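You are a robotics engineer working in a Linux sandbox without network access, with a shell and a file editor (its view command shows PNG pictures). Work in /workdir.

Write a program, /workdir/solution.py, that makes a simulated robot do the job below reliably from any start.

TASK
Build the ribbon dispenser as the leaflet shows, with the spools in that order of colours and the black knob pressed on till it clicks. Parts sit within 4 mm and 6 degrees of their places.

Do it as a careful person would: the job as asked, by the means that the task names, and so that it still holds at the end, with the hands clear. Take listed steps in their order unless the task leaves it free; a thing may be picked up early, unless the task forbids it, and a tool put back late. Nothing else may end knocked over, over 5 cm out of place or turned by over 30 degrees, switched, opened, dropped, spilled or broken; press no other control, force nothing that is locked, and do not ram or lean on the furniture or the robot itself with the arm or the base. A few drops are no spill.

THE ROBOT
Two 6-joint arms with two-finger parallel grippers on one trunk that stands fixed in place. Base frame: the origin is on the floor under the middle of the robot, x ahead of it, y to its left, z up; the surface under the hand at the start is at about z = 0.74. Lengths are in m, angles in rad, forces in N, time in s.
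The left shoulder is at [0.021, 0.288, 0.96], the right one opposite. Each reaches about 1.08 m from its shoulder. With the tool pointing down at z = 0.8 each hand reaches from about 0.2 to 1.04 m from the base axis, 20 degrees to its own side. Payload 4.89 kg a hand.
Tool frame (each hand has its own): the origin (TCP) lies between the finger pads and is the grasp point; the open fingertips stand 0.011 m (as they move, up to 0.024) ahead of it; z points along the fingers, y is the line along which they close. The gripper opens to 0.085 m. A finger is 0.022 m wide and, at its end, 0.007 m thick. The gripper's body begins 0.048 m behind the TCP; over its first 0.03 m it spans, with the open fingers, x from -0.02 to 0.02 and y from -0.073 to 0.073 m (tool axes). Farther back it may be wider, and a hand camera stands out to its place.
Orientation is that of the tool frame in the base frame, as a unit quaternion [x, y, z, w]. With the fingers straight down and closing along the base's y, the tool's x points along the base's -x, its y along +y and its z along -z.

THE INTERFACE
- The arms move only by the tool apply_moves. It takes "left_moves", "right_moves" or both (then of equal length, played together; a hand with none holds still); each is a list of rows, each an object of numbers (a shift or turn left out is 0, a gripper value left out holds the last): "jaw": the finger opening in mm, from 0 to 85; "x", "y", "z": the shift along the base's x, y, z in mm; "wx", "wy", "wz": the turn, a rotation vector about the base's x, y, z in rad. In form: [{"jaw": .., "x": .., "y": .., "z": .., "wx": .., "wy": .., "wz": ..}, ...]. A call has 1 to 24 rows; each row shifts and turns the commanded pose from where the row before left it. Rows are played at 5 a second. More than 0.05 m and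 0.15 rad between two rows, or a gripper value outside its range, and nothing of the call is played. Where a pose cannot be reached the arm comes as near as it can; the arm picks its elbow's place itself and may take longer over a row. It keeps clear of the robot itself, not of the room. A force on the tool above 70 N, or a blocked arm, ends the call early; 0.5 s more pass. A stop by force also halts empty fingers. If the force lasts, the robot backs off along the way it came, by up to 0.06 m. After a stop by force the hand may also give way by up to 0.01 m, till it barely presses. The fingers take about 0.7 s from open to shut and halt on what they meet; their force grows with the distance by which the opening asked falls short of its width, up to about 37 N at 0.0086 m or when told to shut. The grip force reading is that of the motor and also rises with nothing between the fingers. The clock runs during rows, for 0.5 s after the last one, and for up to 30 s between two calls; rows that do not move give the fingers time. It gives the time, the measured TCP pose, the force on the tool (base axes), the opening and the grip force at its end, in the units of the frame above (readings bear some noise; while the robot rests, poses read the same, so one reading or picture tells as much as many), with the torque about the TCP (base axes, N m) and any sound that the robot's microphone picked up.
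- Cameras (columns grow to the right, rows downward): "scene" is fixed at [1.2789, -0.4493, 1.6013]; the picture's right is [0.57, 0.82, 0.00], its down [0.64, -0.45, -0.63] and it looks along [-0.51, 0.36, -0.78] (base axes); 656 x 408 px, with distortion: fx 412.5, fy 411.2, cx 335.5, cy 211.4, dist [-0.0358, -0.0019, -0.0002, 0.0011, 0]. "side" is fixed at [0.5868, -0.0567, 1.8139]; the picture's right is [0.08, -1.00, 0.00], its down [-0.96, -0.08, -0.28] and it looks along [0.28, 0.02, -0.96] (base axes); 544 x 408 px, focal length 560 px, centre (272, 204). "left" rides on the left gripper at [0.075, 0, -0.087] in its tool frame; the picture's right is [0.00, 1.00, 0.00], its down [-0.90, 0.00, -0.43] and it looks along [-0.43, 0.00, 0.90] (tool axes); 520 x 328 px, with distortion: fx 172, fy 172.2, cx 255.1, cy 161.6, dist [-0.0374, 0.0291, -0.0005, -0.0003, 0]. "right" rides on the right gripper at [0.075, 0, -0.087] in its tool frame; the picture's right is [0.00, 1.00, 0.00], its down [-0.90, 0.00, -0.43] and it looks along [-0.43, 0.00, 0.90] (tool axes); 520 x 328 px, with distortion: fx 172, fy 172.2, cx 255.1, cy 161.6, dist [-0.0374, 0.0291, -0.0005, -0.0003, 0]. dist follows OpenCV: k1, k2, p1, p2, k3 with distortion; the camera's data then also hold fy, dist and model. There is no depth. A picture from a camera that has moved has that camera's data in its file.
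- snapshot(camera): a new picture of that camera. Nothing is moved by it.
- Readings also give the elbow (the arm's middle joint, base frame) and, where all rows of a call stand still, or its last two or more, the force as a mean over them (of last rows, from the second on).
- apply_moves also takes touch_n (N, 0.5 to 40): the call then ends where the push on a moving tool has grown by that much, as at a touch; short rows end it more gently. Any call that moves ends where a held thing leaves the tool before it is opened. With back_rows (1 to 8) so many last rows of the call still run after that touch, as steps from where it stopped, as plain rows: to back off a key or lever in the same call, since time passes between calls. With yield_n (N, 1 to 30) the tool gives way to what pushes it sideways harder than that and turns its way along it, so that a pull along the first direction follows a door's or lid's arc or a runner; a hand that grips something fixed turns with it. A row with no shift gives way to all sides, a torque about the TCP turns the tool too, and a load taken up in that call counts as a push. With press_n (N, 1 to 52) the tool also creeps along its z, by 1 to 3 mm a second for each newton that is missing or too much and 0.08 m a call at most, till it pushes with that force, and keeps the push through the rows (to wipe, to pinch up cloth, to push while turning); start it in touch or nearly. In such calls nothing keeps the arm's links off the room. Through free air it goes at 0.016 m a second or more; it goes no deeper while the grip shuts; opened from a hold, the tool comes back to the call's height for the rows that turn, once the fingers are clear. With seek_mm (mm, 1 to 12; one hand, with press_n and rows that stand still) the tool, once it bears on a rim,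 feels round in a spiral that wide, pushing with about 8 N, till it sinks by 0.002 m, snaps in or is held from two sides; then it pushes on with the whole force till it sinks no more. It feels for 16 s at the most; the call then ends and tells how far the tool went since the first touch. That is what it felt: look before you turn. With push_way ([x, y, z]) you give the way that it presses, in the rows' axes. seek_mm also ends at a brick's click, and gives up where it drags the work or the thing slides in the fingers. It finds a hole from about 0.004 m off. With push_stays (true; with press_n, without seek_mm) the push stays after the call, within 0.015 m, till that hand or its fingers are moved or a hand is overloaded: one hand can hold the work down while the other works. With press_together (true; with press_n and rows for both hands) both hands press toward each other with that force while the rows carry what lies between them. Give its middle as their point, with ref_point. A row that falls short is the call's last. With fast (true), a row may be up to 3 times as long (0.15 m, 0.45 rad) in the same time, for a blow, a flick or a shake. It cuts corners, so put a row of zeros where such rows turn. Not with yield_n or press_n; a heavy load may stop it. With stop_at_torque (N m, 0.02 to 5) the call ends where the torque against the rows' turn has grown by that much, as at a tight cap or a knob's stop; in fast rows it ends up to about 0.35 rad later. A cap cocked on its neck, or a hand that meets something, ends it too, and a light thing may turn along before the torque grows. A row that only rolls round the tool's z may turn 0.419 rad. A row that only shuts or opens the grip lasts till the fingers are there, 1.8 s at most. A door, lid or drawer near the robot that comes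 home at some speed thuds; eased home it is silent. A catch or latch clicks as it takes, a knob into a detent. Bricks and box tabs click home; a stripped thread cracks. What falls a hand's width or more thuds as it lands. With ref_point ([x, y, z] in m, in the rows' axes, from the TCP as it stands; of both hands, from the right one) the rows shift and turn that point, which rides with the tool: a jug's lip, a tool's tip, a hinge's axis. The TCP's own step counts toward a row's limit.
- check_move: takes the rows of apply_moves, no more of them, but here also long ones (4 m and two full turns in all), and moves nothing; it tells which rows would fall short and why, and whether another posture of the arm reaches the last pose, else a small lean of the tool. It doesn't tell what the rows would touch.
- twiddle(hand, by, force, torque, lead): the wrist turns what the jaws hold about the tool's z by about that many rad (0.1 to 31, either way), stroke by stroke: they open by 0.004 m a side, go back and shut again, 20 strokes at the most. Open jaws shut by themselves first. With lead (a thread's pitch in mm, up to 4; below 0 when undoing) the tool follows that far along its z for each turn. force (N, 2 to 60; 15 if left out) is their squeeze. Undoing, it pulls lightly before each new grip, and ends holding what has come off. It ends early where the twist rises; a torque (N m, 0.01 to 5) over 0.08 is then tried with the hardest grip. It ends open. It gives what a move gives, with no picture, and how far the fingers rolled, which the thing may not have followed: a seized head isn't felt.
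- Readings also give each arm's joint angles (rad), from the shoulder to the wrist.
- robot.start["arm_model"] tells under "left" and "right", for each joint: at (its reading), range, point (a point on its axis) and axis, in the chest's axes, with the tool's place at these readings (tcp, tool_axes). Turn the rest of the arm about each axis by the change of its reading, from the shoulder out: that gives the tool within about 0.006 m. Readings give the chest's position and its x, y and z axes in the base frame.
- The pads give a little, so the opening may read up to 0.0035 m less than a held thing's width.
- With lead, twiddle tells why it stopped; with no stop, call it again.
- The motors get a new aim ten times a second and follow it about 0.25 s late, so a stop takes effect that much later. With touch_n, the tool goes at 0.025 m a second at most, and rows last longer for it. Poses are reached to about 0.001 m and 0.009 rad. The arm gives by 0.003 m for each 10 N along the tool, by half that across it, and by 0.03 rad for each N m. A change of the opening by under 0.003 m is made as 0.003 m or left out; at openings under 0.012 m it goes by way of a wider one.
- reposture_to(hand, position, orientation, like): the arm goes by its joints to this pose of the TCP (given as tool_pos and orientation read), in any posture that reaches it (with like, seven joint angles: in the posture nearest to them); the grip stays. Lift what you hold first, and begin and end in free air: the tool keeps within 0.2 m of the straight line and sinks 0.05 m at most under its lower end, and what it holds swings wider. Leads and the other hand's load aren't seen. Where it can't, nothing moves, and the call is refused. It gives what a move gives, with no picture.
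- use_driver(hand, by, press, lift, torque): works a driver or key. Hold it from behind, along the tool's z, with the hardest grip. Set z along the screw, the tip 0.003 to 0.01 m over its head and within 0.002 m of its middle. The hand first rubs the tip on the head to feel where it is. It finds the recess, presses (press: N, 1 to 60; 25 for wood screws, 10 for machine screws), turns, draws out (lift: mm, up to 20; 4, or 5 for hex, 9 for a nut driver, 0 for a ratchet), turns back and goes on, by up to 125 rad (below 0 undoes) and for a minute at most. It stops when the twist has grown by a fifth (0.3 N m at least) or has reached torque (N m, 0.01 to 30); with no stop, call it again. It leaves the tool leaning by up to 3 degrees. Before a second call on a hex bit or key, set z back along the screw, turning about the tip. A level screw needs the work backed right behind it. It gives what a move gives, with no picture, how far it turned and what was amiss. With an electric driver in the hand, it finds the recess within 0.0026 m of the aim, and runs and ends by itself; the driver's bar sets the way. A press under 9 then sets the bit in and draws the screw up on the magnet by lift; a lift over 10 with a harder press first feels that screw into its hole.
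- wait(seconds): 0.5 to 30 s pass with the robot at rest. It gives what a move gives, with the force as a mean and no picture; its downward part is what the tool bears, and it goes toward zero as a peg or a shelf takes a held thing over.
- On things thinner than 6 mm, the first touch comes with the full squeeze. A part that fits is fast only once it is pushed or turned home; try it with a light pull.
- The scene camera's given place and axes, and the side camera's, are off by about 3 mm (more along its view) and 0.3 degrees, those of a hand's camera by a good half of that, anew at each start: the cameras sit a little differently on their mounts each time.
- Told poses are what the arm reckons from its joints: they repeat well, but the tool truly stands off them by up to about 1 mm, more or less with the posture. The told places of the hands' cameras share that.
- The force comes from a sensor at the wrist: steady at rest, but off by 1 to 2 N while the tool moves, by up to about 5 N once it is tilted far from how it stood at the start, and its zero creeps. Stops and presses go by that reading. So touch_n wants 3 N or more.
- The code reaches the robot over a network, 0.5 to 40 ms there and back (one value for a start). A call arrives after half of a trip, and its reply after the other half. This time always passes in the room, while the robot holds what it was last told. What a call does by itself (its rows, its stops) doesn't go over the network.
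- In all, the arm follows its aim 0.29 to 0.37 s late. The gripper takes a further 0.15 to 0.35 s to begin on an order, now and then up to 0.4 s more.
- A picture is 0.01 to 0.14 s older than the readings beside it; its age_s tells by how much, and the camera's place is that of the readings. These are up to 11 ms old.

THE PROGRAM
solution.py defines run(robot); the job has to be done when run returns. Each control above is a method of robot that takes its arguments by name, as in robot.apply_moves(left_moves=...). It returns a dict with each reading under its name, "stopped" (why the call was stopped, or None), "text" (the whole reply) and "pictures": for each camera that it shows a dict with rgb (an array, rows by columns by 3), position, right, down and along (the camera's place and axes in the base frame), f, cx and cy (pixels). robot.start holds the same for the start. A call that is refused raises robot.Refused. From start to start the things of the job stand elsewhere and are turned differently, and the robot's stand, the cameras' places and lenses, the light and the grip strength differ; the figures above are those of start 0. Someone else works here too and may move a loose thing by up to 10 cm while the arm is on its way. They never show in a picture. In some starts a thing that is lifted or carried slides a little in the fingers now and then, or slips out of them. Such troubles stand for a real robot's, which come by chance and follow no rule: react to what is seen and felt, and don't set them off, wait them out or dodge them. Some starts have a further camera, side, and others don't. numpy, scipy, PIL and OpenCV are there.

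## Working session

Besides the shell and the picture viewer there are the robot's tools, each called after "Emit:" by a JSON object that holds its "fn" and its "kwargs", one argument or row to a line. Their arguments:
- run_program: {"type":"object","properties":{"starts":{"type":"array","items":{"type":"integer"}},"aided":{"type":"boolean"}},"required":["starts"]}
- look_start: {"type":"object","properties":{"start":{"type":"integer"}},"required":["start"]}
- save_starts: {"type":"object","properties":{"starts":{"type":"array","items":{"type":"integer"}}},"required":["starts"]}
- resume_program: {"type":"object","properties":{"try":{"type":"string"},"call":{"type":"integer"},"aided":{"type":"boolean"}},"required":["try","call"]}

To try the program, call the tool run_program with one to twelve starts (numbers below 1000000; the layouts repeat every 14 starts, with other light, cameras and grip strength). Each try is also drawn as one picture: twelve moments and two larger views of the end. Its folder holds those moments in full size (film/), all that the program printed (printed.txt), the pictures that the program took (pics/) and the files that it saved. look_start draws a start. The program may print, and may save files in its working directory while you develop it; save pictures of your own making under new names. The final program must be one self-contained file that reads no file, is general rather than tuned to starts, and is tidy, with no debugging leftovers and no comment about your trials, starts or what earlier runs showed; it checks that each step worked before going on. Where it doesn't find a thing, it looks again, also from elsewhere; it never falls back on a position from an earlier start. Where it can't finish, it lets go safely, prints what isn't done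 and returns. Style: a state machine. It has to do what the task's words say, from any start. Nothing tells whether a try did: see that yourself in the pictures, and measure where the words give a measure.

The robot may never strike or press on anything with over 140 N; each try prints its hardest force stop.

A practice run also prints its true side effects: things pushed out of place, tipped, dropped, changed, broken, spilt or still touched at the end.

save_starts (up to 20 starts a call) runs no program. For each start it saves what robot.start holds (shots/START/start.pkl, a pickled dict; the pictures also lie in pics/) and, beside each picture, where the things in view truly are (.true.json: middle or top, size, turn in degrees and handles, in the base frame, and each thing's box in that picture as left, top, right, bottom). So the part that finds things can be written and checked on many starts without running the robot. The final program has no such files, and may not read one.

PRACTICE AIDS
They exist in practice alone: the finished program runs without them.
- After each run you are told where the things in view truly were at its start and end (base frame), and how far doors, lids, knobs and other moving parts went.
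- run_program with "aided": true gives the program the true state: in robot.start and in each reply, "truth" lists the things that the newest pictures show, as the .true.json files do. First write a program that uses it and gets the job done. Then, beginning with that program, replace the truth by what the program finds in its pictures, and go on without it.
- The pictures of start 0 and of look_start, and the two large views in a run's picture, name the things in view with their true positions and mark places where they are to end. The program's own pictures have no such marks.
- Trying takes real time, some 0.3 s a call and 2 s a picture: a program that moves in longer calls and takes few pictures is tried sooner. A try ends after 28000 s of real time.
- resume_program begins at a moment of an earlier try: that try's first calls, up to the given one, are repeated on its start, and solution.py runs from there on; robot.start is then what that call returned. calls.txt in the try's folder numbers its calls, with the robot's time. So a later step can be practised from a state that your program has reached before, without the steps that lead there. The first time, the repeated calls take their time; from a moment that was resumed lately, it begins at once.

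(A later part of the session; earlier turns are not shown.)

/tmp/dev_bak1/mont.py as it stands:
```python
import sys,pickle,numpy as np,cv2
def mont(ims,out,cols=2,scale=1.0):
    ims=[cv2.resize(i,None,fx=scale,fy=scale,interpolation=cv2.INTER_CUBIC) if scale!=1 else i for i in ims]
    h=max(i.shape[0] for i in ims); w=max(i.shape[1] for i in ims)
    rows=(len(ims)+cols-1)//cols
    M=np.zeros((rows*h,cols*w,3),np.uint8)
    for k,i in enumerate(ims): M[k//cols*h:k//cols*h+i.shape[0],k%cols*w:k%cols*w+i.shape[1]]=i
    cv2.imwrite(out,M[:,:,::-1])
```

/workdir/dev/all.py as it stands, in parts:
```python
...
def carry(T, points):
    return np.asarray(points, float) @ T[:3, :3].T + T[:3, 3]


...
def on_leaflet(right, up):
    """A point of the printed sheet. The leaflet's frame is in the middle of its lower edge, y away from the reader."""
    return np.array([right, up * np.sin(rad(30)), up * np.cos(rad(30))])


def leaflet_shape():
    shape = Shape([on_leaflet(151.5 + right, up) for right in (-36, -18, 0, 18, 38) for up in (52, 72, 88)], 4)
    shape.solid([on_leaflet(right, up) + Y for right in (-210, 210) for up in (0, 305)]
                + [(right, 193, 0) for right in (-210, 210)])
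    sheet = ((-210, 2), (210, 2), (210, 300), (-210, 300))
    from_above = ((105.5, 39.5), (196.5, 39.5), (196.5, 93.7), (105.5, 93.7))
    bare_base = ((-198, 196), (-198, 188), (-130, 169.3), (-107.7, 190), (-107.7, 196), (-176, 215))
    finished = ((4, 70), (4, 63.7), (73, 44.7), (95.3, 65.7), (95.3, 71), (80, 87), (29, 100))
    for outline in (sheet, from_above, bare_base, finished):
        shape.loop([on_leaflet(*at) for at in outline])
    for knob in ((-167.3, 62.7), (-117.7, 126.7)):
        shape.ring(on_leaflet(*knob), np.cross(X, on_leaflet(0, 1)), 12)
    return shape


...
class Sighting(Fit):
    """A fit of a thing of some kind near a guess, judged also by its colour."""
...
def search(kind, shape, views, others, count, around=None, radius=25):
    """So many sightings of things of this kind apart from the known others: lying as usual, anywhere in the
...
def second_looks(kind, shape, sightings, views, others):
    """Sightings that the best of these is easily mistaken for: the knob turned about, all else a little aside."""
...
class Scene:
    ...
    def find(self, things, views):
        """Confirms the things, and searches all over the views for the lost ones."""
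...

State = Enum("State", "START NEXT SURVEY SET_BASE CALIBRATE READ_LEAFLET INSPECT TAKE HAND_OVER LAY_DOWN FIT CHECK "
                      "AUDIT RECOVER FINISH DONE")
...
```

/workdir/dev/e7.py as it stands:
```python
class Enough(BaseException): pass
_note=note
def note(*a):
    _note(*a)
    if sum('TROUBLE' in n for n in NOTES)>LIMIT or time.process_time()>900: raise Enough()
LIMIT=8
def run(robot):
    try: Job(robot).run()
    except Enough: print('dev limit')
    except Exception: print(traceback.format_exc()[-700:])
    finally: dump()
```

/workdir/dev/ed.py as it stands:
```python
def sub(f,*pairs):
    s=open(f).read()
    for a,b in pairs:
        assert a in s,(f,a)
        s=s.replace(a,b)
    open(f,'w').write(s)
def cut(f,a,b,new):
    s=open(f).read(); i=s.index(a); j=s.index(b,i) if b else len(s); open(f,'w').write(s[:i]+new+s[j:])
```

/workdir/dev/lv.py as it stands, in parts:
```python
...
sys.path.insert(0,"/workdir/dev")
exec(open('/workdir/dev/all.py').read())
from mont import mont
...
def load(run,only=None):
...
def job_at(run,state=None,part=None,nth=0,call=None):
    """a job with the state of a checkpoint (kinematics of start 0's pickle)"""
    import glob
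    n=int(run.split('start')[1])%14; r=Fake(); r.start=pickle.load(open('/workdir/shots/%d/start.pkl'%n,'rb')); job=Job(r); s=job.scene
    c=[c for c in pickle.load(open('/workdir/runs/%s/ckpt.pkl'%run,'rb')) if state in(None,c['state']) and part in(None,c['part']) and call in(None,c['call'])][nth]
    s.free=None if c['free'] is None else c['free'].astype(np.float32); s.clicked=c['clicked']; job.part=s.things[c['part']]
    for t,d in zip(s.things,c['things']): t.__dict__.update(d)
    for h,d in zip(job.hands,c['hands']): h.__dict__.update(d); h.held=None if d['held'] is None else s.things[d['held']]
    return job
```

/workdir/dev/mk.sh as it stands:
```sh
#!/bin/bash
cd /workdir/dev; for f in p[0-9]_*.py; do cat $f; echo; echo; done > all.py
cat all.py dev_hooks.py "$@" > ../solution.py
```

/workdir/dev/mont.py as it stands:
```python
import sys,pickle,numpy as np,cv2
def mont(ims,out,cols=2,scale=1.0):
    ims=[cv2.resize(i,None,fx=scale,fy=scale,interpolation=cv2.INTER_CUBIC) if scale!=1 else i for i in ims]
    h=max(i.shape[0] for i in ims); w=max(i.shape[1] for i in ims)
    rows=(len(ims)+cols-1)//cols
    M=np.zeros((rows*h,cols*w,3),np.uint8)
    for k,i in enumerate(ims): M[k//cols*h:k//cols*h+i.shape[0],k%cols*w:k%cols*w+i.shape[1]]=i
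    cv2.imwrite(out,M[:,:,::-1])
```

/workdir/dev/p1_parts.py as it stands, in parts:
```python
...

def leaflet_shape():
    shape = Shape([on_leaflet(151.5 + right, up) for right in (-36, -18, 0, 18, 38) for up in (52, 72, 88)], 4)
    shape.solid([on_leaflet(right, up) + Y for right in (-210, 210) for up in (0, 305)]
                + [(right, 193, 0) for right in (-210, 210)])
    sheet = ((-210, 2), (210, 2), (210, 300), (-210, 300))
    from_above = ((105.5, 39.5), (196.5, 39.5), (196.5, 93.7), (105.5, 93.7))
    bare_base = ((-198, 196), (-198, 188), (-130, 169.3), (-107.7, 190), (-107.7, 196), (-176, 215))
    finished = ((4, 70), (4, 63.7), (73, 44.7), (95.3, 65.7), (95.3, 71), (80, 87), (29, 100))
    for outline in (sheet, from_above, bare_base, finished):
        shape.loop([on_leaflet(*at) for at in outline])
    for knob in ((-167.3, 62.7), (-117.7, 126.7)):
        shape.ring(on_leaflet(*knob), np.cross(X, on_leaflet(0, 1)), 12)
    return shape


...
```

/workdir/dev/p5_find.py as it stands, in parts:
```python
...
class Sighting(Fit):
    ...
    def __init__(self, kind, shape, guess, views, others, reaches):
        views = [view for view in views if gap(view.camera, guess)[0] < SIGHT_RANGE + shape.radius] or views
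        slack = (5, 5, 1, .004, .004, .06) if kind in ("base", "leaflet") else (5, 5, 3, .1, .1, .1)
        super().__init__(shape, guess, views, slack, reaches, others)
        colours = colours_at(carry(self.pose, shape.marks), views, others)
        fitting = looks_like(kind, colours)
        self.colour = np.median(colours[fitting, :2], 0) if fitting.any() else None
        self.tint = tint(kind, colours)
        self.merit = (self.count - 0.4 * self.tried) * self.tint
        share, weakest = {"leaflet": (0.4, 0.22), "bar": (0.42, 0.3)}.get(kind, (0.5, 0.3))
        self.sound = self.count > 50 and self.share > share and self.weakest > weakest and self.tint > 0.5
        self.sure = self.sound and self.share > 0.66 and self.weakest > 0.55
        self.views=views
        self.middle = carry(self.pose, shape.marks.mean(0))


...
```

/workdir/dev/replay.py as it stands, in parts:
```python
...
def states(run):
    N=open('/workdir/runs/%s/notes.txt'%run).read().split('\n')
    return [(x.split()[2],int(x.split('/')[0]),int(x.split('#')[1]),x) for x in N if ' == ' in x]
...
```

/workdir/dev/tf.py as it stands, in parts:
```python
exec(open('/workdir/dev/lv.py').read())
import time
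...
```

```bash
cd /workdir/dev; cp all.py /tmp/all_border.py; sed 's/for outline in (sheet, from_above/for outline in (from_above/' all.py > /tmp/all_nob.py
cat > /tmp/b4.py <<'E'
import sys,re,os,glob,time
src=open('/workdir/dev/lv.py').read().replace('/workdir/dev/all.py',sys.argv[1]); exec(src)
runs=[os.path.basename(os.path.dirname(p)) for p in sorted(glob.glob('/workdir/runs/*/log.pkl')) if int(p.split('/')[3][:3]) in (24,32)]
runs=['032_start162']+runs
for run in runs:
    n=open('/workdir/runs/%s/notes.txt'%run).read()
    m=re.search(r'confirm leaflet s(\S+) .* v(\d+)',n); k=int(m.group(2))
    k0=int(re.search(r'found base .* v(\d+)',n).group(1))
    C=pickle.load(open('/workdir/runs/%s/ckpt.pkl'%run,'rb'))
    c=[c for c in C if c['state']=='READ_LEAFLET'][0]; T0=c['things'][1]['pose']
    A=load(run,only=[k-1,k]+list(range(1,k0+1)))
    V=A[k-1:k+1]; sv=A[1:k0+1]; own=[v for v in sv if v.log['cam']=='right']
    job=job_at(run,state='SURVEY'); sc=job.scene
    sc.base.pose=[c for c in C if c['state']=='NEXT'][0]['things'][0]['pose']
    got=[]
    def note(*a):
        if 'found' in a[0]: got.append(a[1])
    t=time.time(); sc.find([sc.leaflet],own); how='own'
    if sc.leaflet.pose is None: sc.find([sc.leaflet],sv); how='all'
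    s=sc.leaflet.shape
    if not got: print(run,'NOT FOUND'); continue
    g=got[-1]
    S=[Sighting('leaflet',s,g.pose,V,[],(5,3,2,1.5))]
    for _ in range(2): S+=second_looks('leaflet',s,S,V,[])
    b=max(S,key=lambda x:x.merit)
    at=lambda x: carry(x.pose,on_leaflet(152,75))
    false=[(x.share,x.weakest) for x in S if x.sound and np.linalg.norm(at(x)-at(b))>4]
    print(run[-3:],how,'s%.2f w%.2f off %.0f/%.0f | s%.2f w%.2f false %.2f %.2f'%(g.share,g.weakest,np.linalg.norm(at(g)-at(b)),np.linalg.norm(at(b)-carry(T0,on_leaflet(152,75))),b.share,b.weakest,*np.max(false+[(0,0)],0)),flush=True)
E
(./py /tmp/b4.py /tmp/all_border.py > /tmp/b4_b.txt 2>&1 &) ; timeout 560 ./py /tmp/b4.py /tmp/all_nob.py > /tmp/b4_n.txt 2>&1; sleep 10; paste /tmp/b4_b.txt /tmp/b4_n.txt | cut -c1-170
```

```text
162 own s0.40 w0.26 off 3/2 | s0.62 w0.35 false 0.00 0.00	162 own s0.65 w0.56 off 5/3 | s0.83 w0.69 false 0.62 0.30
133 own s0.91 w0.75 off 4/4 | s0.85 w0.55 false 0.67 0.49	133 own s0.90 w0.79 off 4/5 | s0.95 w0.90 false 0.72 0.43
134 own s0.93 w0.80 off 4/4 | s0.95 w0.86 false 0.76 0.70	134 own s0.98 w0.85 off 4/4 | s0.97 w0.96 false 0.72 0.51
135 own s0.94 w0.74 off 3/2 | s0.87 w0.65 false 0.70 0.45	135 own s0.97 w0.87 off 2/1 | s0.95 w0.92 false 0.70 0.45
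136 own s0.88 w0.74 off 3/3 | s0.97 w0.93 false 0.74 0.48	136 own s0.97 w0.89 off 3/4 | s0.95 w0.93 false 0.68 0.46
137 own s0.83 w0.60 off 2/3 | s0.97 w0.95 false 0.76 0.42	137 own s0.88 w0.71 off 3/3 | s0.96 w0.94 false 0.69 0.58
138 own s0.90 w0.80 off 2/2 | s0.92 w0.91 false 0.72 0.46	138 own s0.92 w0.85 off 2/3 | s0.94 w0.83 false 0.68 0.38
139 own s0.86 w0.75 off 3/4 | s0.94 w0.84 false 0.62 0.33	139 own s0.84 w0.77 off 3/4 | s0.93 w0.82 false 0.68 0.46
140 own s0.85 w0.70 off 2/3 | s0.82 w0.65 false 0.59 0.48	140 own s0.79 w0.70 off 2/3 | s0.90 w0.82 false 0.68 0.53
141 own s0.89 w0.76 off 2/3 | s0.88 w0.67 false 0.69 0.57	141 own s0.87 w0.81 off 2/3 | s0.95 w0.89 false 0.73 0.47
142 own s0.91 w0.81 off 2/3 | s0.97 w0.96 false 0.77 0.46	142 own s0.95 w0.87 off 3/3 | s0.95 w0.94 false 0.73 0.46
143 own s0.79 w0.68 off 3/4 | s0.93 w0.85 false 0.73 0.54	143 own s0.88 w0.82 off 4/4 | s0.92 w0.86 false 0.75 0.55
144 own s0.91 w0.72 off 3/3 | s0.96 w0.94 false 0.74 0.41	144 own s0.97 w0.94 off 3/3 | s0.95 w0.93 false 0.69 0.39
149 own s0.91 w0.80 off 1/1 | s0.86 w0.64 false 0.69 0.43	149 own s0.90 w0.86 off 1/2 | s0.95 w0.93 false 0.71 0.41
157 own s0.83 w0.73 off 4/3 | s0.97 w0.95 false 0.77 0.46	157 own s0.95 w0.93 off 3/1 | s0.95 w0.94 false 0.72 0.40
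158 own s0.89 w0.70 off 2/1 | s0.94 w0.89 false 0.70 0.45	158 own s0.97 w0.94 off 2/1 | s0.94 w0.93 false 0.71 0.45
159 own s0.95 w0.86 off 2/3 | s0.94 w0.90 false 0.69 0.57	159 own s0.95 w0.87 off 3/4 | s0.95 w0.88 false 0.72 0.48
160 own s0.84 w0.77 off 4/6 | s0.90 w0.70 false 0.71 0.48	160 own s0.83 w0.80 off 4/7 | s0.95 w0.92 false 0.69 0.42
161 own s0.87 w0.75 off 3/5 | s0.91 w0.77 false 0.69 0.60	161 own s0.82 w0.75 off 3/5 | s0.96 w0.90 false 0.71 0.45
162 own s0.40 w0.26 off 3/2 | s0.62 w0.35 false 0.00 0.00	162 own s0.65 w0.56 off 5/3 | s0.83 w0.69 false 0.62 0.30
163 own s0.92 w0.78 off 1/2 | s0.86 w0.64 false 0.68 0.41	163 own s0.92 w0.87 off 1/3 | s0.95 w0.93 false 0.68 0.38
164 own s0.91 w0.77 off 3/3 | s0.92 w0.81 false 0.74 0.45	164 own s0.98 w0.86 off 3/3 | s0.95 w0.89 false 0.71 0.54
	165 own s0.89 w0.75 off 4/4 | s0.94 w0.86 false 0.72 0.54
	t70 own s0.79 w0.71 off 5/7 | s0.94 w0.88 false 0.70 0.46
	t79 own s0.91 w0.84 off 4/3 | s0.96 w0.93 false 0.71 0.42
```

```bash
cd /workdir/dev; cat > /tmp/ed95.py <<'E'
from ed import *
sub('p1_parts.py',('''    sheet = ((-210, 2), (210, 2), (210, 300), (-210, 300))
''',''),('for outline in (sheet, from_above','for outline in (from_above'),
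('''def leaflet_shape():
''','''def leaflet_shape():
    """Its edges are the outlines of the boldest pictures, which show even where the paper glares."""
'''))
sub('p5_find.py',('''{"leaflet": (0.4, 0.22), "bar": (0.42, 0.3)}.get(kind, (0.5, 0.3))
        self.sound = self.count > 50 and self.share > share and self.weakest > weakest and self.tint > 0.5''','''XX'''))
s=open('p5_find.py').read().replace('share, weakest = XX','''share = 0.42 if kind in ("leaflet", "bar") else 0.5
        self.sound = self.count > 50 and self.share > share and self.weakest > 0.3 and self.tint > 0.5''')
open('p5_find.py','w').write(s)
E
./py /tmp/ed95.py; ./mk.sh e7.py; grep -n "share = 0.42" -B3 -A4 p5_find.py; grep -n "TROUBLE" -B7 -A3 ../runs/032_start70/notes.txt | cut -c1-150 | head -120
```

```text
150-        self.colour = np.median(colours[fitting, :2], 0) if fitting.any() else None
151-        self.tint = tint(kind, colours)
152-        self.merit = (self.count - 0.4 * self.tried) * self.tint
153:        share = 0.42 if kind in ("leaflet", "bar") else 0.5
154-        self.sound = self.count > 50 and self.share > share and self.weakest > 0.3 and self.tint > 0.5
155-        self.sure = self.sound and self.share > 0.66 and self.weakest > 0.55
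156-        self.views=views
157-        self.middle = carry(self.pose, shape.marks.mean(0))
349-698/119 knob s0.86 w0.78 n160 at [ 965.2 -426.   755.7] v135 d [ 0.2 -0.2  0. ] [ 1.   0.5 -0.4]
350-700/119 knob s0.87 w0.81 n317 at [ 965.1 -426.1  755.9] v136 d [-0.1 -0.   0.1] [ 0.3  0.  -0.1]
351-701/119    settle [ 0.8 -1.1 -0.9]
352-702/119    settle [-0.2 -0.8  0.2]
353-705/119 closed knob 24.5 [-0.2  0.5  0.9] [-0.  -0.4  0.1] lean 10
354-706/119 == LAY_DOWN knob #455
355-706/120    ! ['heard: thud', 'stopped in row 7 (right hand): the held thing left the tool; the commanded pose is now the measured one']
356:709/120 TROUBLE right hand: the knob has slipped out
357-709/120 == RECOVER knob #456
358-714/120 == SURVEY knob #458
359-731/122 confirm base s0.66 w0.59 t0.8 n3513 at [765.8 -23.9 759.8] v143 d [0.5 0.6 0.3] [ 0.  -0.  -0.1]
--
363-731/128 == AUDIT knob #473
364-747/130 confirm base s0.71 w0.66 t0.9 n4631 at [765.3 -24.6 759.4] v146 d [-0.4 -0.6 -0.4] [-0.1  0.2  0.1]
365-747/130 == NEXT knob #479
366-747/130 == INSPECT knob #479
367-755/130 confirm knob s0.82 w0.70 t1.0 n290 at [1092.1 -408.4  752.4] v148 d [ 0.6  0.6 -0.9] [-0.4  0.1  3.4]
368-755/135   found knob s0.83 w0.74 t1.0 n296 at [1092.2 -408.4  752.3] v148
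369-755/135 == TAKE knob #483
370:755/143 TROUBLE no way to take the knob
371-755/143 == RECOVER knob #483
372-773/143 == SURVEY knob #485
373-790/145 confirm base s0.67 w0.52 t0.9 n2883 at [765.8 -24.1 759.6] v155 d [0.5 0.5 0.2] [-0.3  0.3  0.1]
374-790/145 confirm guide bar s0.72 w0.63 t1.0 n512 at [ 779.7 -311.9  758.9] v155 d [-0.5  0.5  0.9] [0.9 6.1 0.1]
375-790/146 == AUDIT knob #500
376-800/147 confirm base s0.71 w0.66 t0.9 n4671 at [765.3 -24.4 759.6] v158 d [-0.4 -0.3 -0. ] [ 0.3 -0.4 -0.1]
377-800/147 == NEXT knob #506
378-800/147 == INSPECT knob #506
379:806/148 TROUBLE the knob is not where it was
380-806/148 == RECOVER knob #508
381-810/148 == SURVEY knob #509
382-827/150 confirm base s0.66 w0.61 t0.8 n3731 at [765.3 -23.8 759.8] v166 d [-0.   0.6  0.3] [0.1 0.2 0.1]
383-827/150 confirm guide bar s0.58 w0.45 t1.0 n439 at [ 780.2 -311.8  759. ] v166 d [0.5 0.1 0.1] [-1.  -9.4 -0. ]
384-827/164 == NEXT knob #524
385-827/164 == INSPECT knob #524
386:846/165 TROUBLE the knob is not where it was
387-846/165 == RECOVER knob #526
388-850/165 == SURVEY knob #527
389-866/166 confirm base s0.64 w0.49 t0.8 n4402 at [765.7 -24.2 759.6] v174 d [ 0.4 -0.4 -0.2] [-0.2 -0.   0.1]
--
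392-866/174 == AUDIT knob #542
393-884/176 confirm base s0.72 w0.67 t0.9 n4683 at [765.3 -24.5 759.5] v177 d [-0.3 -0.2 -0.1] [ 0.1  0.1 -0.1]
394-884/176 == NEXT knob #548
395-884/176 == INSPECT knob #548
396-896/176 confirm knob s0.43 w0.27 t0.6 n260 at [ 910.1 -295.9  755.1] v180 d [ 3.1 -3.  -6.7] [-19.7  -0.7  -1.7]
397-896/183   found knob s0.84 w0.79 t1.0 n299 at [1092.2 -409.2  752.5] v180
398-896/183 == TAKE knob #554
399:896/191 TROUBLE no way to take the knob
400-896/191 == RECOVER knob #554
401-914/191 == SURVEY knob #555
402-932/193 confirm base s0.67 w0.60 t0.8 n3538 at [765.7 -23.9 759.7] v187 d [0.4 0.6 0.2] [ 0.1 -0.2 -0. ]
```

```bash
cd /workdir/dev; cat p7_plan.py; grep -h entry ../runs/032_*/notes.txt
```

```text
# ---------------------------------------------------------------- planning

def leaned(azimuth, lean):
    """Tool axes with the camera looking toward the azimuth, and the fingers leaned that way (degrees)."""
    return turn(Z * rad(azimuth)) @ turn(-Y * rad(lean)) @ DOWN


def look_pose(target, distance, azimuth, lean, high=12):
    """The tool's pose that shows the target this far off and so many degrees above the picture's middle."""
    axes, slant = leaned(azimuth, lean), rad(25.5 - high)
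    sight = axes @ [-np.sin(slant), 0, np.cos(slant)]
    return pose(target - distance * sight - axes @ [75, 0, -87], axes)


def hover(tool):
    return shifted(backed(tool, 40), 40 * Z)


def distance_to(obstacles, points):
    least = 99
    for shape, T in obstacles:
        near = points[np.linalg.norm(points - T[:3, 3], axis=1) < shape.radius + 35]
        if len(near):
            least = min(least, shape.distance(carry(inv(T), near)))
    return least


def room(tool, width, obstacles):
    """The least distance from the gripper to the obstacles."""
    return distance_to(obstacles, carry(tool, gripper_cloud(round(width))))


def lowest(tool, width):
    return (gripper_cloud(round(width)) @ tool[2, :3]).min() + tool[2, 3]


class Planner:
    def __init__(self, scene):
        self.scene, self.base = scene, scene.base
        self.left, self.right = scene.hands

    # ------------------------------------------------------------ where to look from, and how to get about

    def look_poses(self, hand, target, wanted):
        """Tool poses that show the target, as near as can be to these azimuths (off the arm's) and leans."""
        outward, obstacles, poses = np.degrees(bearing(hand.outward(target))), self.scene.others(), []
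        for azimuth, lean in wanted:
            for share, more, distance in ((1, 0, 190), (1, 12, 200), (.7, 18, 220), (.5, 24, 260), (.4, 28, 310)):
                tool = look_pose(target, distance, outward + share * azimuth, min(lean + more, 48))
                if hand.reaches(tool) and room(tool, 85, obstacles) > 18:
                    poses.append(tool)
                    break
        return poses

    def watch_pose(self, hand, point, azimuth, busy):
        """A pose from which to see this point of the base's frame, clear of the other hand in the busy poses."""
        ahead = np.degrees(bearing(self.base.pose[:3, 1]))
        obstacles = [(gripper_shape(round(hand.other.width) + 10), T) for T in busy]
        for distance, lean, swing in ((240, 30, 0), (245, 38, 0), (260, 44, 0), (260, 44, 15), (260, 44, -15),
                                      (300, 48, 0), (300, 48, 15), (300, 48, 30), (330, 50, 0), (360, 52, 0)):
            tool = look_pose(carry(self.base.pose, point), distance, ahead - hand.side * (azimuth + swing), lean, 3)
            if hand.reaches(tool) and room(tool, 85, obstacles) > 28 and room(tool, 85, self.scene.others()) > 15:
                return tool
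        raise Trouble("the %s hand has no place to watch from" % hand.name)

    def way_out(self, hand, T, height):
        """Poses that lead from this one up to the height (with a part: just over all), and away from the leaflet."""
        way, leaflet = [T], self.scene.leaflet.pose
        if hand.held:
            height = OVER_ALL + T[2, 3] - min(lowest(T, hand.width), hand.held.shape.lowest(T @ hand.grip))
        if T[2, 3] < TABLE + height - 5:
            ups = [shifted(T, (TABLE + height - T[2, 3]) * Z - inward * hand.outward(T[:3, 3]))
                   for inward in (0, 15, 30, 50)]
            way.append(next((up for up in ups if hand.reaches(up)), ups[-1]))
        if leaflet is not None:
            _, depth, up = carry(inv(leaflet), way[-1][:3, 3])
            too_near = depth + 145 - up * np.tan(rad(30))
            if too_near > 5:
                way.append(shifted(way[-1], -too_near * leaflet[:3, 1]))
        return way[1:]

    # ------------------------------------------------------------ the base

    def base_is_set(self):
        x, y, _ = self.base.pose[:3, 3]
        return 740 < x < 815 and -118 < y < 58 and angle_between(self.base.pose[:3, 0], -Y) < rad(8)

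    def base_path(self):
        """Slide, turn and slide again, well clear of all else, till the base lies squarely before both hands."""
        start = self.base.pose
        swing = wrap(-np.pi / 2 - bearing(start[:3, 0]))
        rim = PLATE * [(a, b, 0) for a, b in product(np.linspace(-1, 1, 11), repeat=2) if 1 in (abs(a), abs(b))]

        def at(place, share):
            return pose((*place, start[2, 3]), turn(Z * swing * share) @ start[:3, :3])

        def crowding(poses, wanted=22):
            return sum(max(0, wanted - self.scene.clearance(carry(T, rim))) ** 2 for T in poses)

        def slide(a, b, share):
            length = np.linalg.norm(np.subtract(a, b))
            return crowding(at(place, share) for place in np.linspace(a, b, 6)) + 0.2 * length

        goals = {goal: 0.3 * crowding([at(goal, 1)], 50) + 3 * (goal[0] - 765) + 0.01 * (goal[1] + 30) ** 2
                 for goal in product((765, 790), range(-100, 41, 10))}
        pivots = {pivot: slide(start[:2, 3], pivot, 0) + crowding(at(pivot, share) for share in np.linspace(0, 1, 12))
                  for pivot in product(range(765, 900, 25), range(-130, 60, 20))}
        pivot, goal = min(product(pivots, goals), key=lambda p: pivots[p[0]] + goals[p[1]] + slide(*p, 1))
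        note("base path", pivot, goal, "%.0f %.0f %.0f" % (pivots[pivot], goals[goal], slide(pivot, goal, 1)))
        return [at(pivot, share) for share in np.linspace(0, 1, 9)] + [at(goal, 1)]

    def base_routes(self, path):
        """The whole path with one grasp, or else its first part."""
        def is_open(hand, grasp, way):
            tools = [T @ grasp.tools[0] for T in [self.base.pose] + way]
            return hand.reaches(*tools) and np.abs(np.diff([hand.solve(T)[0][5] for T in tools])).max() < 2
        return [(way, cost, partial(is_open, way=way)) for way, cost in ((path, 0), (path[:5], 40), (path[:1], 60))]

    # ------------------------------------------------------------ seats

    def seats(self, part, grip):
        """Tool poses that put the part, held like this, in its place."""
        seat = self.base.pose @ part.seat
        if not part.round:
            return [seat @ inv(grip)]
        up = Z - 0.33 * (part.kind == "bar") * self.base.pose[:3, 1]
        return [pose(seat[:3, 3], frame_zy(seat[:3, 2], up)) @ inv(pose(grip[:3, 3], frame_zy(flip * grip[:3, 2], -Z)))
                for flip in ((1, -1) if part.kind in ("spool", "bar") else (1,))]

    def way_in(self, part):
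        """The shift from the part's seat to where it starts toward it."""
        along = self.base.pose[:3, 0]
        return {"cheek": 30 * Z, "spool": 60 * Z, "bar": 36 * Z, "spindle": 180 * along, "knob": -26 * along}[part.kind]

    def seat_for(self, hand, part, grip, width, margin, like=None):
        """The tool's pose at the seat, if the hand can fit the part with this grip, and turned like a given pose."""
        short, assembly = LAST_PUSH * (part.kind == "spindle") * self.base.pose[:3, 0], self.scene.assembly()
        if {"spindle": self.right, "knob": self.left}.get(part.kind, hand) is hand:
            for tool in sorted(self.seats(part, grip), key=lambda T: T[1, 0] * -hand.side):
                if (lean_of(tool) < (70 if part.kind == "knob" else 38) + 8 * (margin < 0)
                        and (like is None or gap(tool, like)[1] < 0.4)
                        and lowest(tool, width) > TABLE + 11 + margin
                        and room(shifted(tool, short), width + 5, assembly) > margin
                        and room(shifted(tool, short), width - 8, assembly) > -1      # nor would they pinch a neighbour
                        and hand.reaches(tool, shifted(tool, self.way_in(part)), shifted(tool, 90 * Z))):
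                    return tool
        return None

    def seat(self, hand, like=None):
        for margin in (1, 0, -1):
            tool = self.seat_for(hand, hand.held, hand.grip, hand.width, margin, like)
            if tool is not None:
                return tool
        raise Trouble("the %s sits badly in the hand" % hand.held.name)

    def fitting_grasps(self, hand, part):
        return [grasp for grasp in part.grasps
                if self.seat_for(hand, part, inv(grasp.tools[0]), grasp.width, 1.2) is not None]

    # ------------------------------------------------------------ changing the grasp

    def handover(self, giver, tool, width, grasps):
        """For a part held with this tool pose: the other hand's grasp and tool pose, and where the two meet."""
        holding = [(gripper_shape(round(width)), tool)]
        for grasp in sorted(grasps, key=lambda grasp: grasp.cost):
            for taking in grasp.tools:
                crosswise = abs(taking[:3, 2] @ tool[:3, 2]) < 0.25 and abs(taking[:3, 1] @ tool[:3, 1]) < 0.13
                if (crosswise and all(room(backed(taking, by), opening, holding) > 3 for by, opening in
                                      ((0, grasp.width), (0, grasp.opening), (25, grasp.opening)))
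                        and all(room(backed(tool, by), width + 12, [(gripper_shape(round(grasp.width)), taking)]) > 3
                                for by in (0, 20))):
                    meeting = self.meeting(giver, tool, taking)
                    if meeting is not None:
                        return grasp, taking, meeting
        return None

    def meeting(self, giver, giving, taking):
        """The part's pose beside the base in which both hands reach it, each leaning toward the other."""
        middle = carry(self.base.pose, (-150 * giver.side, 10, 0)) * [1, 1, 0] + (TABLE + 95) * Z
        local = frame_zy(giving[:3, 2] + taking[:3, 2], giving[:3, 2] - taking[:3, 2])
        for azimuth, lean in product((0, 20, -20), (10, 0, -10)):
            toward = heading(rad(azimuth - 90 * giver.side))
            T = pose(middle, turn(np.cross(toward, Z) * rad(lean)) @ frame_zy(-Z, toward) @ local.T)
            if all(hand.reaches(T @ tool, backed(T @ tool, 60)) and lowest(T @ tool, 60) > TABLE + 60
                   for hand, tool in ((giver, giving), (giver.other, taking))):
                return T
        return None

    def spare_spots(self, part):
        """Free spots of the table that both hands reach, well apart, those behind the base first."""
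        grid = sorted(product(range(-200, 201, 25), range(-138, 170, 25)), key=lambda s: np.hypot(s[0], s[1] - 112))
        obstacles, spots = self.scene.others(part), []
        for spot in carry(self.base.pose, [(*at, -PLATE[2]) for at in grid]):
            if (len(spots) < 8 and spot[0] < 900 + 40 * (not spots) and self.scene.clearance(spot[None]) > 32
                    and distance_to(obstacles, spot[None] + 5 * Z) > 48
                    and all(np.linalg.norm(spot - other) > 45 for other in spots)):
                spots.append(spot)
        return spots

    def rest_poses(self, hand, part, tool, width, manner):
        """Poses on the bare table in which the hand can leave the part: on a "face", on its "side" or "anyhow".
        A cheek gets onto its side by being let go aslant."""
        up, obstacles = -tool[:3, 2], self.scene.others(part)
        tops = {"face": {"cheek": (Z, X, -X), "spool": (Z, -Z), "knob": (Z,)}.get(part.kind, ()),
                "side": [up * [1, 1, 0]] if part.round else [up + 0.8 * X, up - 0.8 * X], "anyhow": [up]}[manner]
        for top in tops:
            if np.linalg.norm(top) < 0.1 or angle_between(top, up) > rad(52):
                continue
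            for spot, azimuth in product(self.spare_spots(part), rad([0, 30, -30, 60, -60, 90, -90, 180])):
                ahead = heading(bearing(hand.outward(spot)) + azimuth)
                T = pose(spot, frame_zy(Z, np.cross(Z, ahead)) @ frame_zy(top, tool[:3, 1]).T)
                T = shifted(T, (TABLE - part.shape.lowest(T)) * Z)
                marks = carry(T, part.shape.marks)
                if ((manner == "anyhow" or lowest(T @ tool, width) > TABLE + 1)
                        and min(self.scene.clearance(marks), distance_to(obstacles, marks)) > 16
                        and room(T @ tool, width + 14, obstacles) > 6 and hand.reaches(T @ tool, hover(T @ tool))):
                    yield T

    def rest_for(self, hand):
        """Where to lay the held part: if that can be, so that it can go to its seat from there."""
        part = hand.held
        direct = [route for route in self.routes(part) if route[0] != "lay down"]
        for manner in ("face", "side", "anyhow"):
            rests = list(islice(self.rest_poses(hand, part, inv(hand.grip), hand.width, manner), 20))
            if rests:
                return next((T for T in rests if self.choose(part, part.squared(T), direct)), rests[0])
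        return None

    # ------------------------------------------------------------ choosing a grasp

    def routes(self, part):
        """The ways from a grasp to the part's seat, each with its cost and a test of whether it is open."""
        fitting = {hand: self.fitting_grasps(hand, part) for hand in (self.left, self.right)}
        routes = [("fit", 0, lambda hand, grasp: grasp in fitting[hand])]
        if part.kind in ("cheek", "spool"):
            routes.append(("hand over", 40, lambda hand, grasp: self.handover(
                hand, grasp.tools[0], grasp.width, fitting[hand.other])))
        for cost, manner in ((70, "face"), (95, "side"), (160, "anyhow")):
            routes.append(("lay down", cost + 25 * part.times_laid, lambda hand, grasp, manner=manner: any(
                True for _ in self.rest_poses(hand, part, grasp.tools[0], grasp.width, manner))))
        return [(name, cost, lru_cache(None)(test)) for name, cost, test in routes]

    def choose(self, part, lying, routes):
        """The cheapest route, hand, grasp and tool pose (in the part's frame), if any, to take the part lying so."""
        options = []
        for hand, grasp in product((self.right, self.left), part.grasps):
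            outward, far = hand.outward(lying[:3, 3]), np.linalg.norm((lying[:3, 3] - hand.pivots[0])[:2])
            for tool in grasp.tools:
                T = lying @ tool
                if lean_of(T) < 52 and far < 1100:
                    cost = grasp.cost + 0.7 * lean_of(T) + 3 * (1 + T[:3, 0] @ outward) + far / 40
                    cost += 45 * sum(gap(T, miss)[0] < 15 and T[:3, 2] @ miss[:3, 2] > 0.92 for miss in part.misses)
                    options += [(cost + extra, route, is_open, hand, grasp, tool) for route, extra, is_open in routes]
        obstacles, best = self.scene.others(part), None
        ground = np.clip(part.shape.lowest(lying) - TABLE, 0, BOARD)
        for cost, route, is_open, hand, grasp, tool in sorted(options, key=lambda option: option[0]):
            if best and cost > best[0]:
                break
            T = lying @ tool
            floor = min(lowest(T, grasp.width), lowest(T, grasp.opening)) - TABLE
            cost += 10 * (floor < 7)
            if floor < ground + 0.8 or (best and cost > best[0]) or not is_open(hand, grasp):
                continue
            if hand.reaches(shifted(T, 6 * hand.outward(T[:3, 3])), hover(T)):
                for extra, opened in ((0, grasp), (24, grasp.narrowed())):
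                    clear = min(room(at, opened.opening, obstacles)
                                for at in (T, backed(T, 15), backed(T, 32), hover(T)))
                    total = cost + extra + 8 * max(0, 5 - clear) + 100 * (clear < 0.8)
                    if clear > -2 and (not best or total < best[0]):
                        best = total, route, hand, opened, tool
                    if clear > 2:
                        break
        return best and best[1:]
687/119 entry False [  -1.3 -147.2    1. ] [-0.5 -0.1 -0.2] [-0.9  0.6  0. ]
626/110 entry False [  -0.7 -149.1    1.2] [-0.9 -0.6  0.2] [ 0.8 -0.6  0.2]
751/216 entry False [   0.9 -148.7   -0.3] [-0.8  0.   0.3] [0.7 0.1 0.1]
616/110 entry False [  -2.  -148.6    1.2] [-0.7 -0.3 -0.3] [-0.6  0.7 -0.3]
656/112 entry False [  -0.8 -149.4    1.5] [-0.3  0.3 -0.6] [ 0.7  0.8 -0.1]
673/117 entry False [   0.3 -148.1    0.8] [-0.2 -0.2  0.5] [-1.1  0.7  0.2]
657/121 entry False [   2.  -148.1    0.4] [ 0.5 -0.5 -0.8] [ 0.  -0.6 -0.1]
619/101 entry False [   0.4 -149.6    1.2] [ 0.1 -0.5 -0.5] [0.1 2.2 0.2]
611/105 entry False [   1.5 -148.6    1.2] [ 0.7  0.4 -0.2] [-0.6  0.7  0.5]
637/106 entry False [   0.9 -148.6   -0.1] [-0.1 -0.8 -0.6] [-0.2  0.3 -0.2]
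631/114 entry False [  -0.9 -146.9    1.9] [ 0.4  0.2 -0.3] [-0.3  3.2  0.8]
```

```bash
cd /workdir/dev; sed -n 402,470p ../runs/032_start70/notes.txt | cut -c1-150; echo; grep -n "TROUBLE" -B9 -A2 ../runs/032_start158/notes.txt | cut -c1-150
```

```text
932/193 confirm base s0.67 w0.60 t0.8 n3538 at [765.7 -23.9 759.7] v187 d [0.4 0.6 0.2] [ 0.1 -0.2 -0. ]
932/193 confirm guide bar s0.59 w0.36 t1.0 n427 at [ 780.3 -312.4  758. ] v187 d [ 0.1 -0.9 -0.7] [ -2.2 -10.   -0.6]
932/194 == AUDIT knob #570
942/195 confirm base s0.72 w0.68 t0.9 n4763 at [765.4 -24.5 759.4] v190 d [-0.2 -0.6 -0.3] [-0. -0.  0.]
942/195 == NEXT knob #576
942/195 == INSPECT knob #576
949/195 confirm knob s0.71 w0.65 t1.0 n254 at [1091.5 -408.2  752.8] v192 d [-0.8  1.   0.3] [-0.5  0.5 -0.4]
949/199   found knob s0.78 w0.73 t1.0 n275 at [1094.3 -408.9  751.6] v192
949/199 == TAKE knob #580
949/205 choose lay down right
961/205 knob s0.46 w0.37 n81 at [1094.4 -408.2  751.6] v193 d [0.2 0.7 0. ] [ 0.5  0.4 -0.1]
963/205 knob s0.46 w0.36 n163 at [1094.4 -408.3  751.8] v194 d [-0.1 -0.   0.2] [ 2.6 -0.5 -6.5]
963/206 choose lay down right
966/206 knob s0.67 w0.60 n119 at [1094.1 -408.   751.8] v195 d [-0.2  0.2  0. ] [ 1.4  0.7 -0.2]
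968/206 knob s0.64 w0.61 n226 at [1094.  -408.1  752. ] v196 d [-0.1 -0.1  0.2] [ 1.1 -0.9 -5.1]
969/207    settle [-0.1 -3.3  0.3]
970/207    settle [ 0.4 -1.5  0.4]
971/207    settle [-0.4 -0.3  0.4]
974/207 closed knob 22.0 [-0.1  2.1  3.2] [ 0.3 -0.2  0.1] lean 34
975/207 == LAY_DOWN knob #594
987/208 == INSPECT knob #599
997/208 confirm knob s0.51 w0.41 t1.0 n272 at [877.9 -27.3 754. ] v199 d [ 0.2 -6.3 -0.5] [-31.1   6.    1. ]
997/216   found knob s0.76 w0.68 t1.0 n528 at [879.3 -28.7 752.6] v199
997/216 == TAKE knob #605
997/217 choose lay down right
1010/217 knob s0.69 w0.61 n168 at [879.5 -28.5 752.6] v200 d [ 0.2  0.1 -0. ] [-0.1 -0.3  0. ]
1012/217 knob s0.69 w0.58 n337 at [879.6 -28.7 752.5] v201 d [ 0.1 -0.2 -0.1] [0.4 2.  0.1]
1013/217    settle [ 1.3 -0.1 -0.3]
1014/217    settle [ 0.4  0.4 -0.6]
1017/217 closed knob 24.5 [ 0.5 -0.1  0.6] [ 0.4 -0.7 -0.1] lean 0
1018/217 == LAY_DOWN knob #614
1028/218 == INSPECT knob #619
1036/218 confirm knob s0.57 w0.45 t1.0 n412 at [872.7 -20.  753.4] v204 d [-3.2  3.9  1.2] [ 2.4 -6.3  3.1]
1036/228   found knob s0.78 w0.74 t1.0 n570 at [873.5 -19.7 752.7] v204
1036/228 == TAKE knob #625
1036/229 choose fit left
1054/229 knob s0.69 w0.60 n168 at [873.5 -19.6 752.7] v205 d [ 0.   0.1 -0.1] [ 0.3 -0.5  0.1]
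1056/229 knob s0.72 w0.63 n350 at [873.6 -19.7 752.5] v206 d [ 0.1 -0.1 -0.2] [-0.2  0.4  0.1]
1057/229    settle [ 0.2 -0.5  0.7]
1061/229 closed knob 24.8 [-0.1 -0.6  0.8] [-0.3  0.1  0.1] lean 15
1062/229 == FIT knob #634
1069/231 base s0.55 w0.42 n526 at [765.9 -25.2 758.8] v207 d [ 0.4 -0.7 -0.5] [-0.3  0.   0.8]
1069/231 base s0.72 w0.70 n1727 at [766.1 -24.6 759. ] v208 d [0.2 0.6 0.2] [ 0.1 -0.  -1.1]
1069/232 held knob s0.65 w0.63 t0.8 n233 at [782.4  89.4 785.5] v208 d [ 0.4 -0.2 -0.7] [ 1.1 -0.1 -0. ]
1073/232    settle [-0.3 -0.   0.1]
1073/232    settle [-0.3 -0.  -0. ]
1074/232    settle [-0.3 -0.  -0. ]
1075/232    settle [-0.3 -0.  -0. ]
1076/232    settle [-0.3 -0.  -0. ]
1077/232    settle [ 1.1 -0.   0.1]
1078/233 base s0.74 w0.64 n847 at [765.6 -25.8 758.7] v209 d [-0.3 -0.7 -0.1] [ 0.5 -0.  -0.4]
1078/233 base s0.72 w0.70 n1720 at [765.9 -24.5 759. ] v210 d [0.3 1.3 0.3] [-0.2  0.  -0.5]
1078/234 held knob s0.68 w0.63 t0.8 n258 at [781.1  81.  785.6] v210 d [-0.1 -0.9  1.1] [ 0.6  0.  -0.7]
1080/234    settle [-0.8 -0.  -0.4]
1081/234    settle [ 0.3 -0.   0.7]
1082/234    settle [ 0.4 -0.  -0.4]
1083/234    settle [ 0.4 -0.  -0.3]
1084/234    settle [-0.4 -0.   0.3]
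1085/234    settle [-0.4 -0.   0.2]
1097/234 press [0.1 0.3 0.2] [0.3 4.9 1.5] [ 0.6 -4.4  0.8] 
1098/234 press [-0.3 -0.5  0.1] [0.5 6.5 1.4] [ 0.7 -6.1  0.7] 
1099/234 press [-0.2 -1.4  0.4] [0.1 9.  1. ] [ 0.7 -8.1  0.8] 
1100/234 press [ 0.2 -1.8  0.6] [-1.7 11.3  1.6] [ 0.7 -8.9  0.8] 
1101/234 press [ 0.1 -2.4  0.6] [-0.2 13.5  2.7] [  0.6 -10.2   1.1] 
1102/234 press [ 0.1 -2.8  0.8] [ 0.1 15.9  2.9] [  0.6 -11.3   1. ] 
1103/234 press [ 0.4 -3.9  0.7] [-2.1 17.7  4. ] [  0.3 -13.    0.9] 
1103/234 press [ 0.5 -5.1  1. ] [-1.3 19.   2.7] [  0.6 -14.3   0.9] 
1104/234 press [ 0.4 -6.2  0.6] [ 0.5 19.4  2.9] [  0.6 -14.7   0.9] 
1105/234 press [ 0.4 -8.2  0.2] [-1.2 20.   3. ] [  0.8 -14.8   0.8] 

75-207/75 confirm right cheek s0.89 w0.80 t1.0 n533 at [ 833.1 -295.8  758.7] v42 d [-0.2  0.2 -0.2] [-0.1  0.2  0.2]
76-207/75 == TAKE right cheek #115
77-207/76 choose fit right
78-211/76 right cheek s0.90 w0.74 n157 at [ 833.5 -294.9  758.7] v43 d [0.4 0.9 0. ] [ 1.1 -0.4  0.5]
79-213/76 right cheek s0.89 w0.75 n320 at [ 833.4 -294.7  758.7] v44 d [-0.1  0.2  0. ] [ 0.4 -0.   0.1]
80-214/76    settle [-0.5 -0.1 -0. ]
81-217/76 closed right cheek 11.9 [ 0.1 -1.   0.5] [ 0.3  0.3 -0. ] lean 1
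82-218/76 == FIT right cheek #123
83-218/76    ! ['stopped in row 12 (right hand): the held thing left the tool; the commanded pose is now the measured one']
84:221/76 TROUBLE right hand: the right cheek has slipped out
85-221/76 == RECOVER right cheek #124
86-226/76 == SURVEY right cheek #126
--
378-844/236 choose fit left
379-858/236 knob s0.90 w0.84 n162 at [877.5 -22.3 749. ] v154 d [-0.7  0.5 -0.1] [ 0.3 -0.  -0.1]
380-860/237 knob s0.92 w0.88 n324 at [877.6 -22.2 748.9] v155 d [ 0.1  0.1 -0.1] [0.7 0.  0.1]
381-861/237    settle [ 0.4 -0.6  0.2]
382-865/237 closed knob 24.4 [ 0.9 -0.2 -0.3] [ 0.2  0.3 -0. ] lean 23
383-866/237 == FIT knob #504
384-875/237 base s0.68 w0.63 n1200 at [764.3 -26.9 758.1] v156 d [-0.2  0.  -0.5] [ 0.2  0.3 -0.1]
385-875/238 base s0.70 w0.66 n1657 at [765.2 -26.9 758. ] v157 d [ 0.9  0.  -0.1] [-0.2 -0.  -0. ]
386-875/239 held knob s0.72 w0.64 t1.0 n201 at [779.2  92.6 784. ] v157 d [-0.7  4.9 -1. ] [-1.1  0.4 -0. ]
387:875/239 TROUBLE the knob sits badly in the hand
388-875/239 == RECOVER knob #508
389-898/240 == SURVEY knob #516
```

Emit:
{"fn": "run_program", "kwargs": {
  "starts": [162]
}}

```text
start 162: the program ran to its end; ended at 950 s after 528 calls; force stops 0; side effects: none; picture: runs/033_start162/film.png
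truly, at the start (base frame, m): dispenser base middle [0.79, 0.012, 0.755], turned -41.0 degrees; purple satin spool middle [0.76, 0.345, 0.757], turned -90.0 degrees; teal satin spool middle [0.85, 0.168, 0.755], turned -139.0 degrees; yellow satin spool middle [0.775, 0.417, 0.757], turned 10.0 degrees; pink satin spool middle [0.759, 0.237, 0.757], turned -157.0 degrees; red satin spool middle [0.873, 0.282, 0.757], turned -86.0 degrees; beech cheek middle [0.85, -0.178, 0.777], turned -91.0 degrees; beech cheek middle [0.849, -0.238, 0.777], turned -91.0 degrees; spindle middle [0.768, -0.257, 0.76], turned -1.0 degrees; brass guide bar middle [0.714, -0.256, 0.76], turned 179.0 degrees; end knob middle [0.893, -0.358, 0.756], turned 138.0 degrees; spool board middle [0.802, 0.303, 0.743], turned -90.0 degrees; frame board middle [0.799, -0.262, 0.749], turned -91.0 degrees
truly, at the end (base frame, m): dispenser base middle [0.767, 0.0, 0.755], turned -90.0 degrees; purple satin spool middle [0.783, 0.053, 0.785], turned 0.0 degrees; teal satin spool middle [0.783, 0.026, 0.786], turned 0.0 degrees; yellow satin spool middle [0.785, 0.0, 0.785], turned -180.0 degrees; pink satin spool middle [0.783, -0.026, 0.786], turned -179.0 degrees; red satin spool middle [0.785, -0.052, 0.786], turned -180.0 degrees; beech cheek middle [0.767, 0.07, 0.777], turned -89.0 degrees; beech cheek middle [0.768, -0.07, 0.777], turned -90.0 degrees; spindle middle [0.767, -0.259, 0.76], turned -1.0 degrees; brass guide bar middle [0.713, -0.257, 0.76], turned 179.0 degrees; end knob middle [0.892, -0.361, 0.756], turned 138.0 degrees
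Not fitted: spindle, knob, guide bar (None).
```

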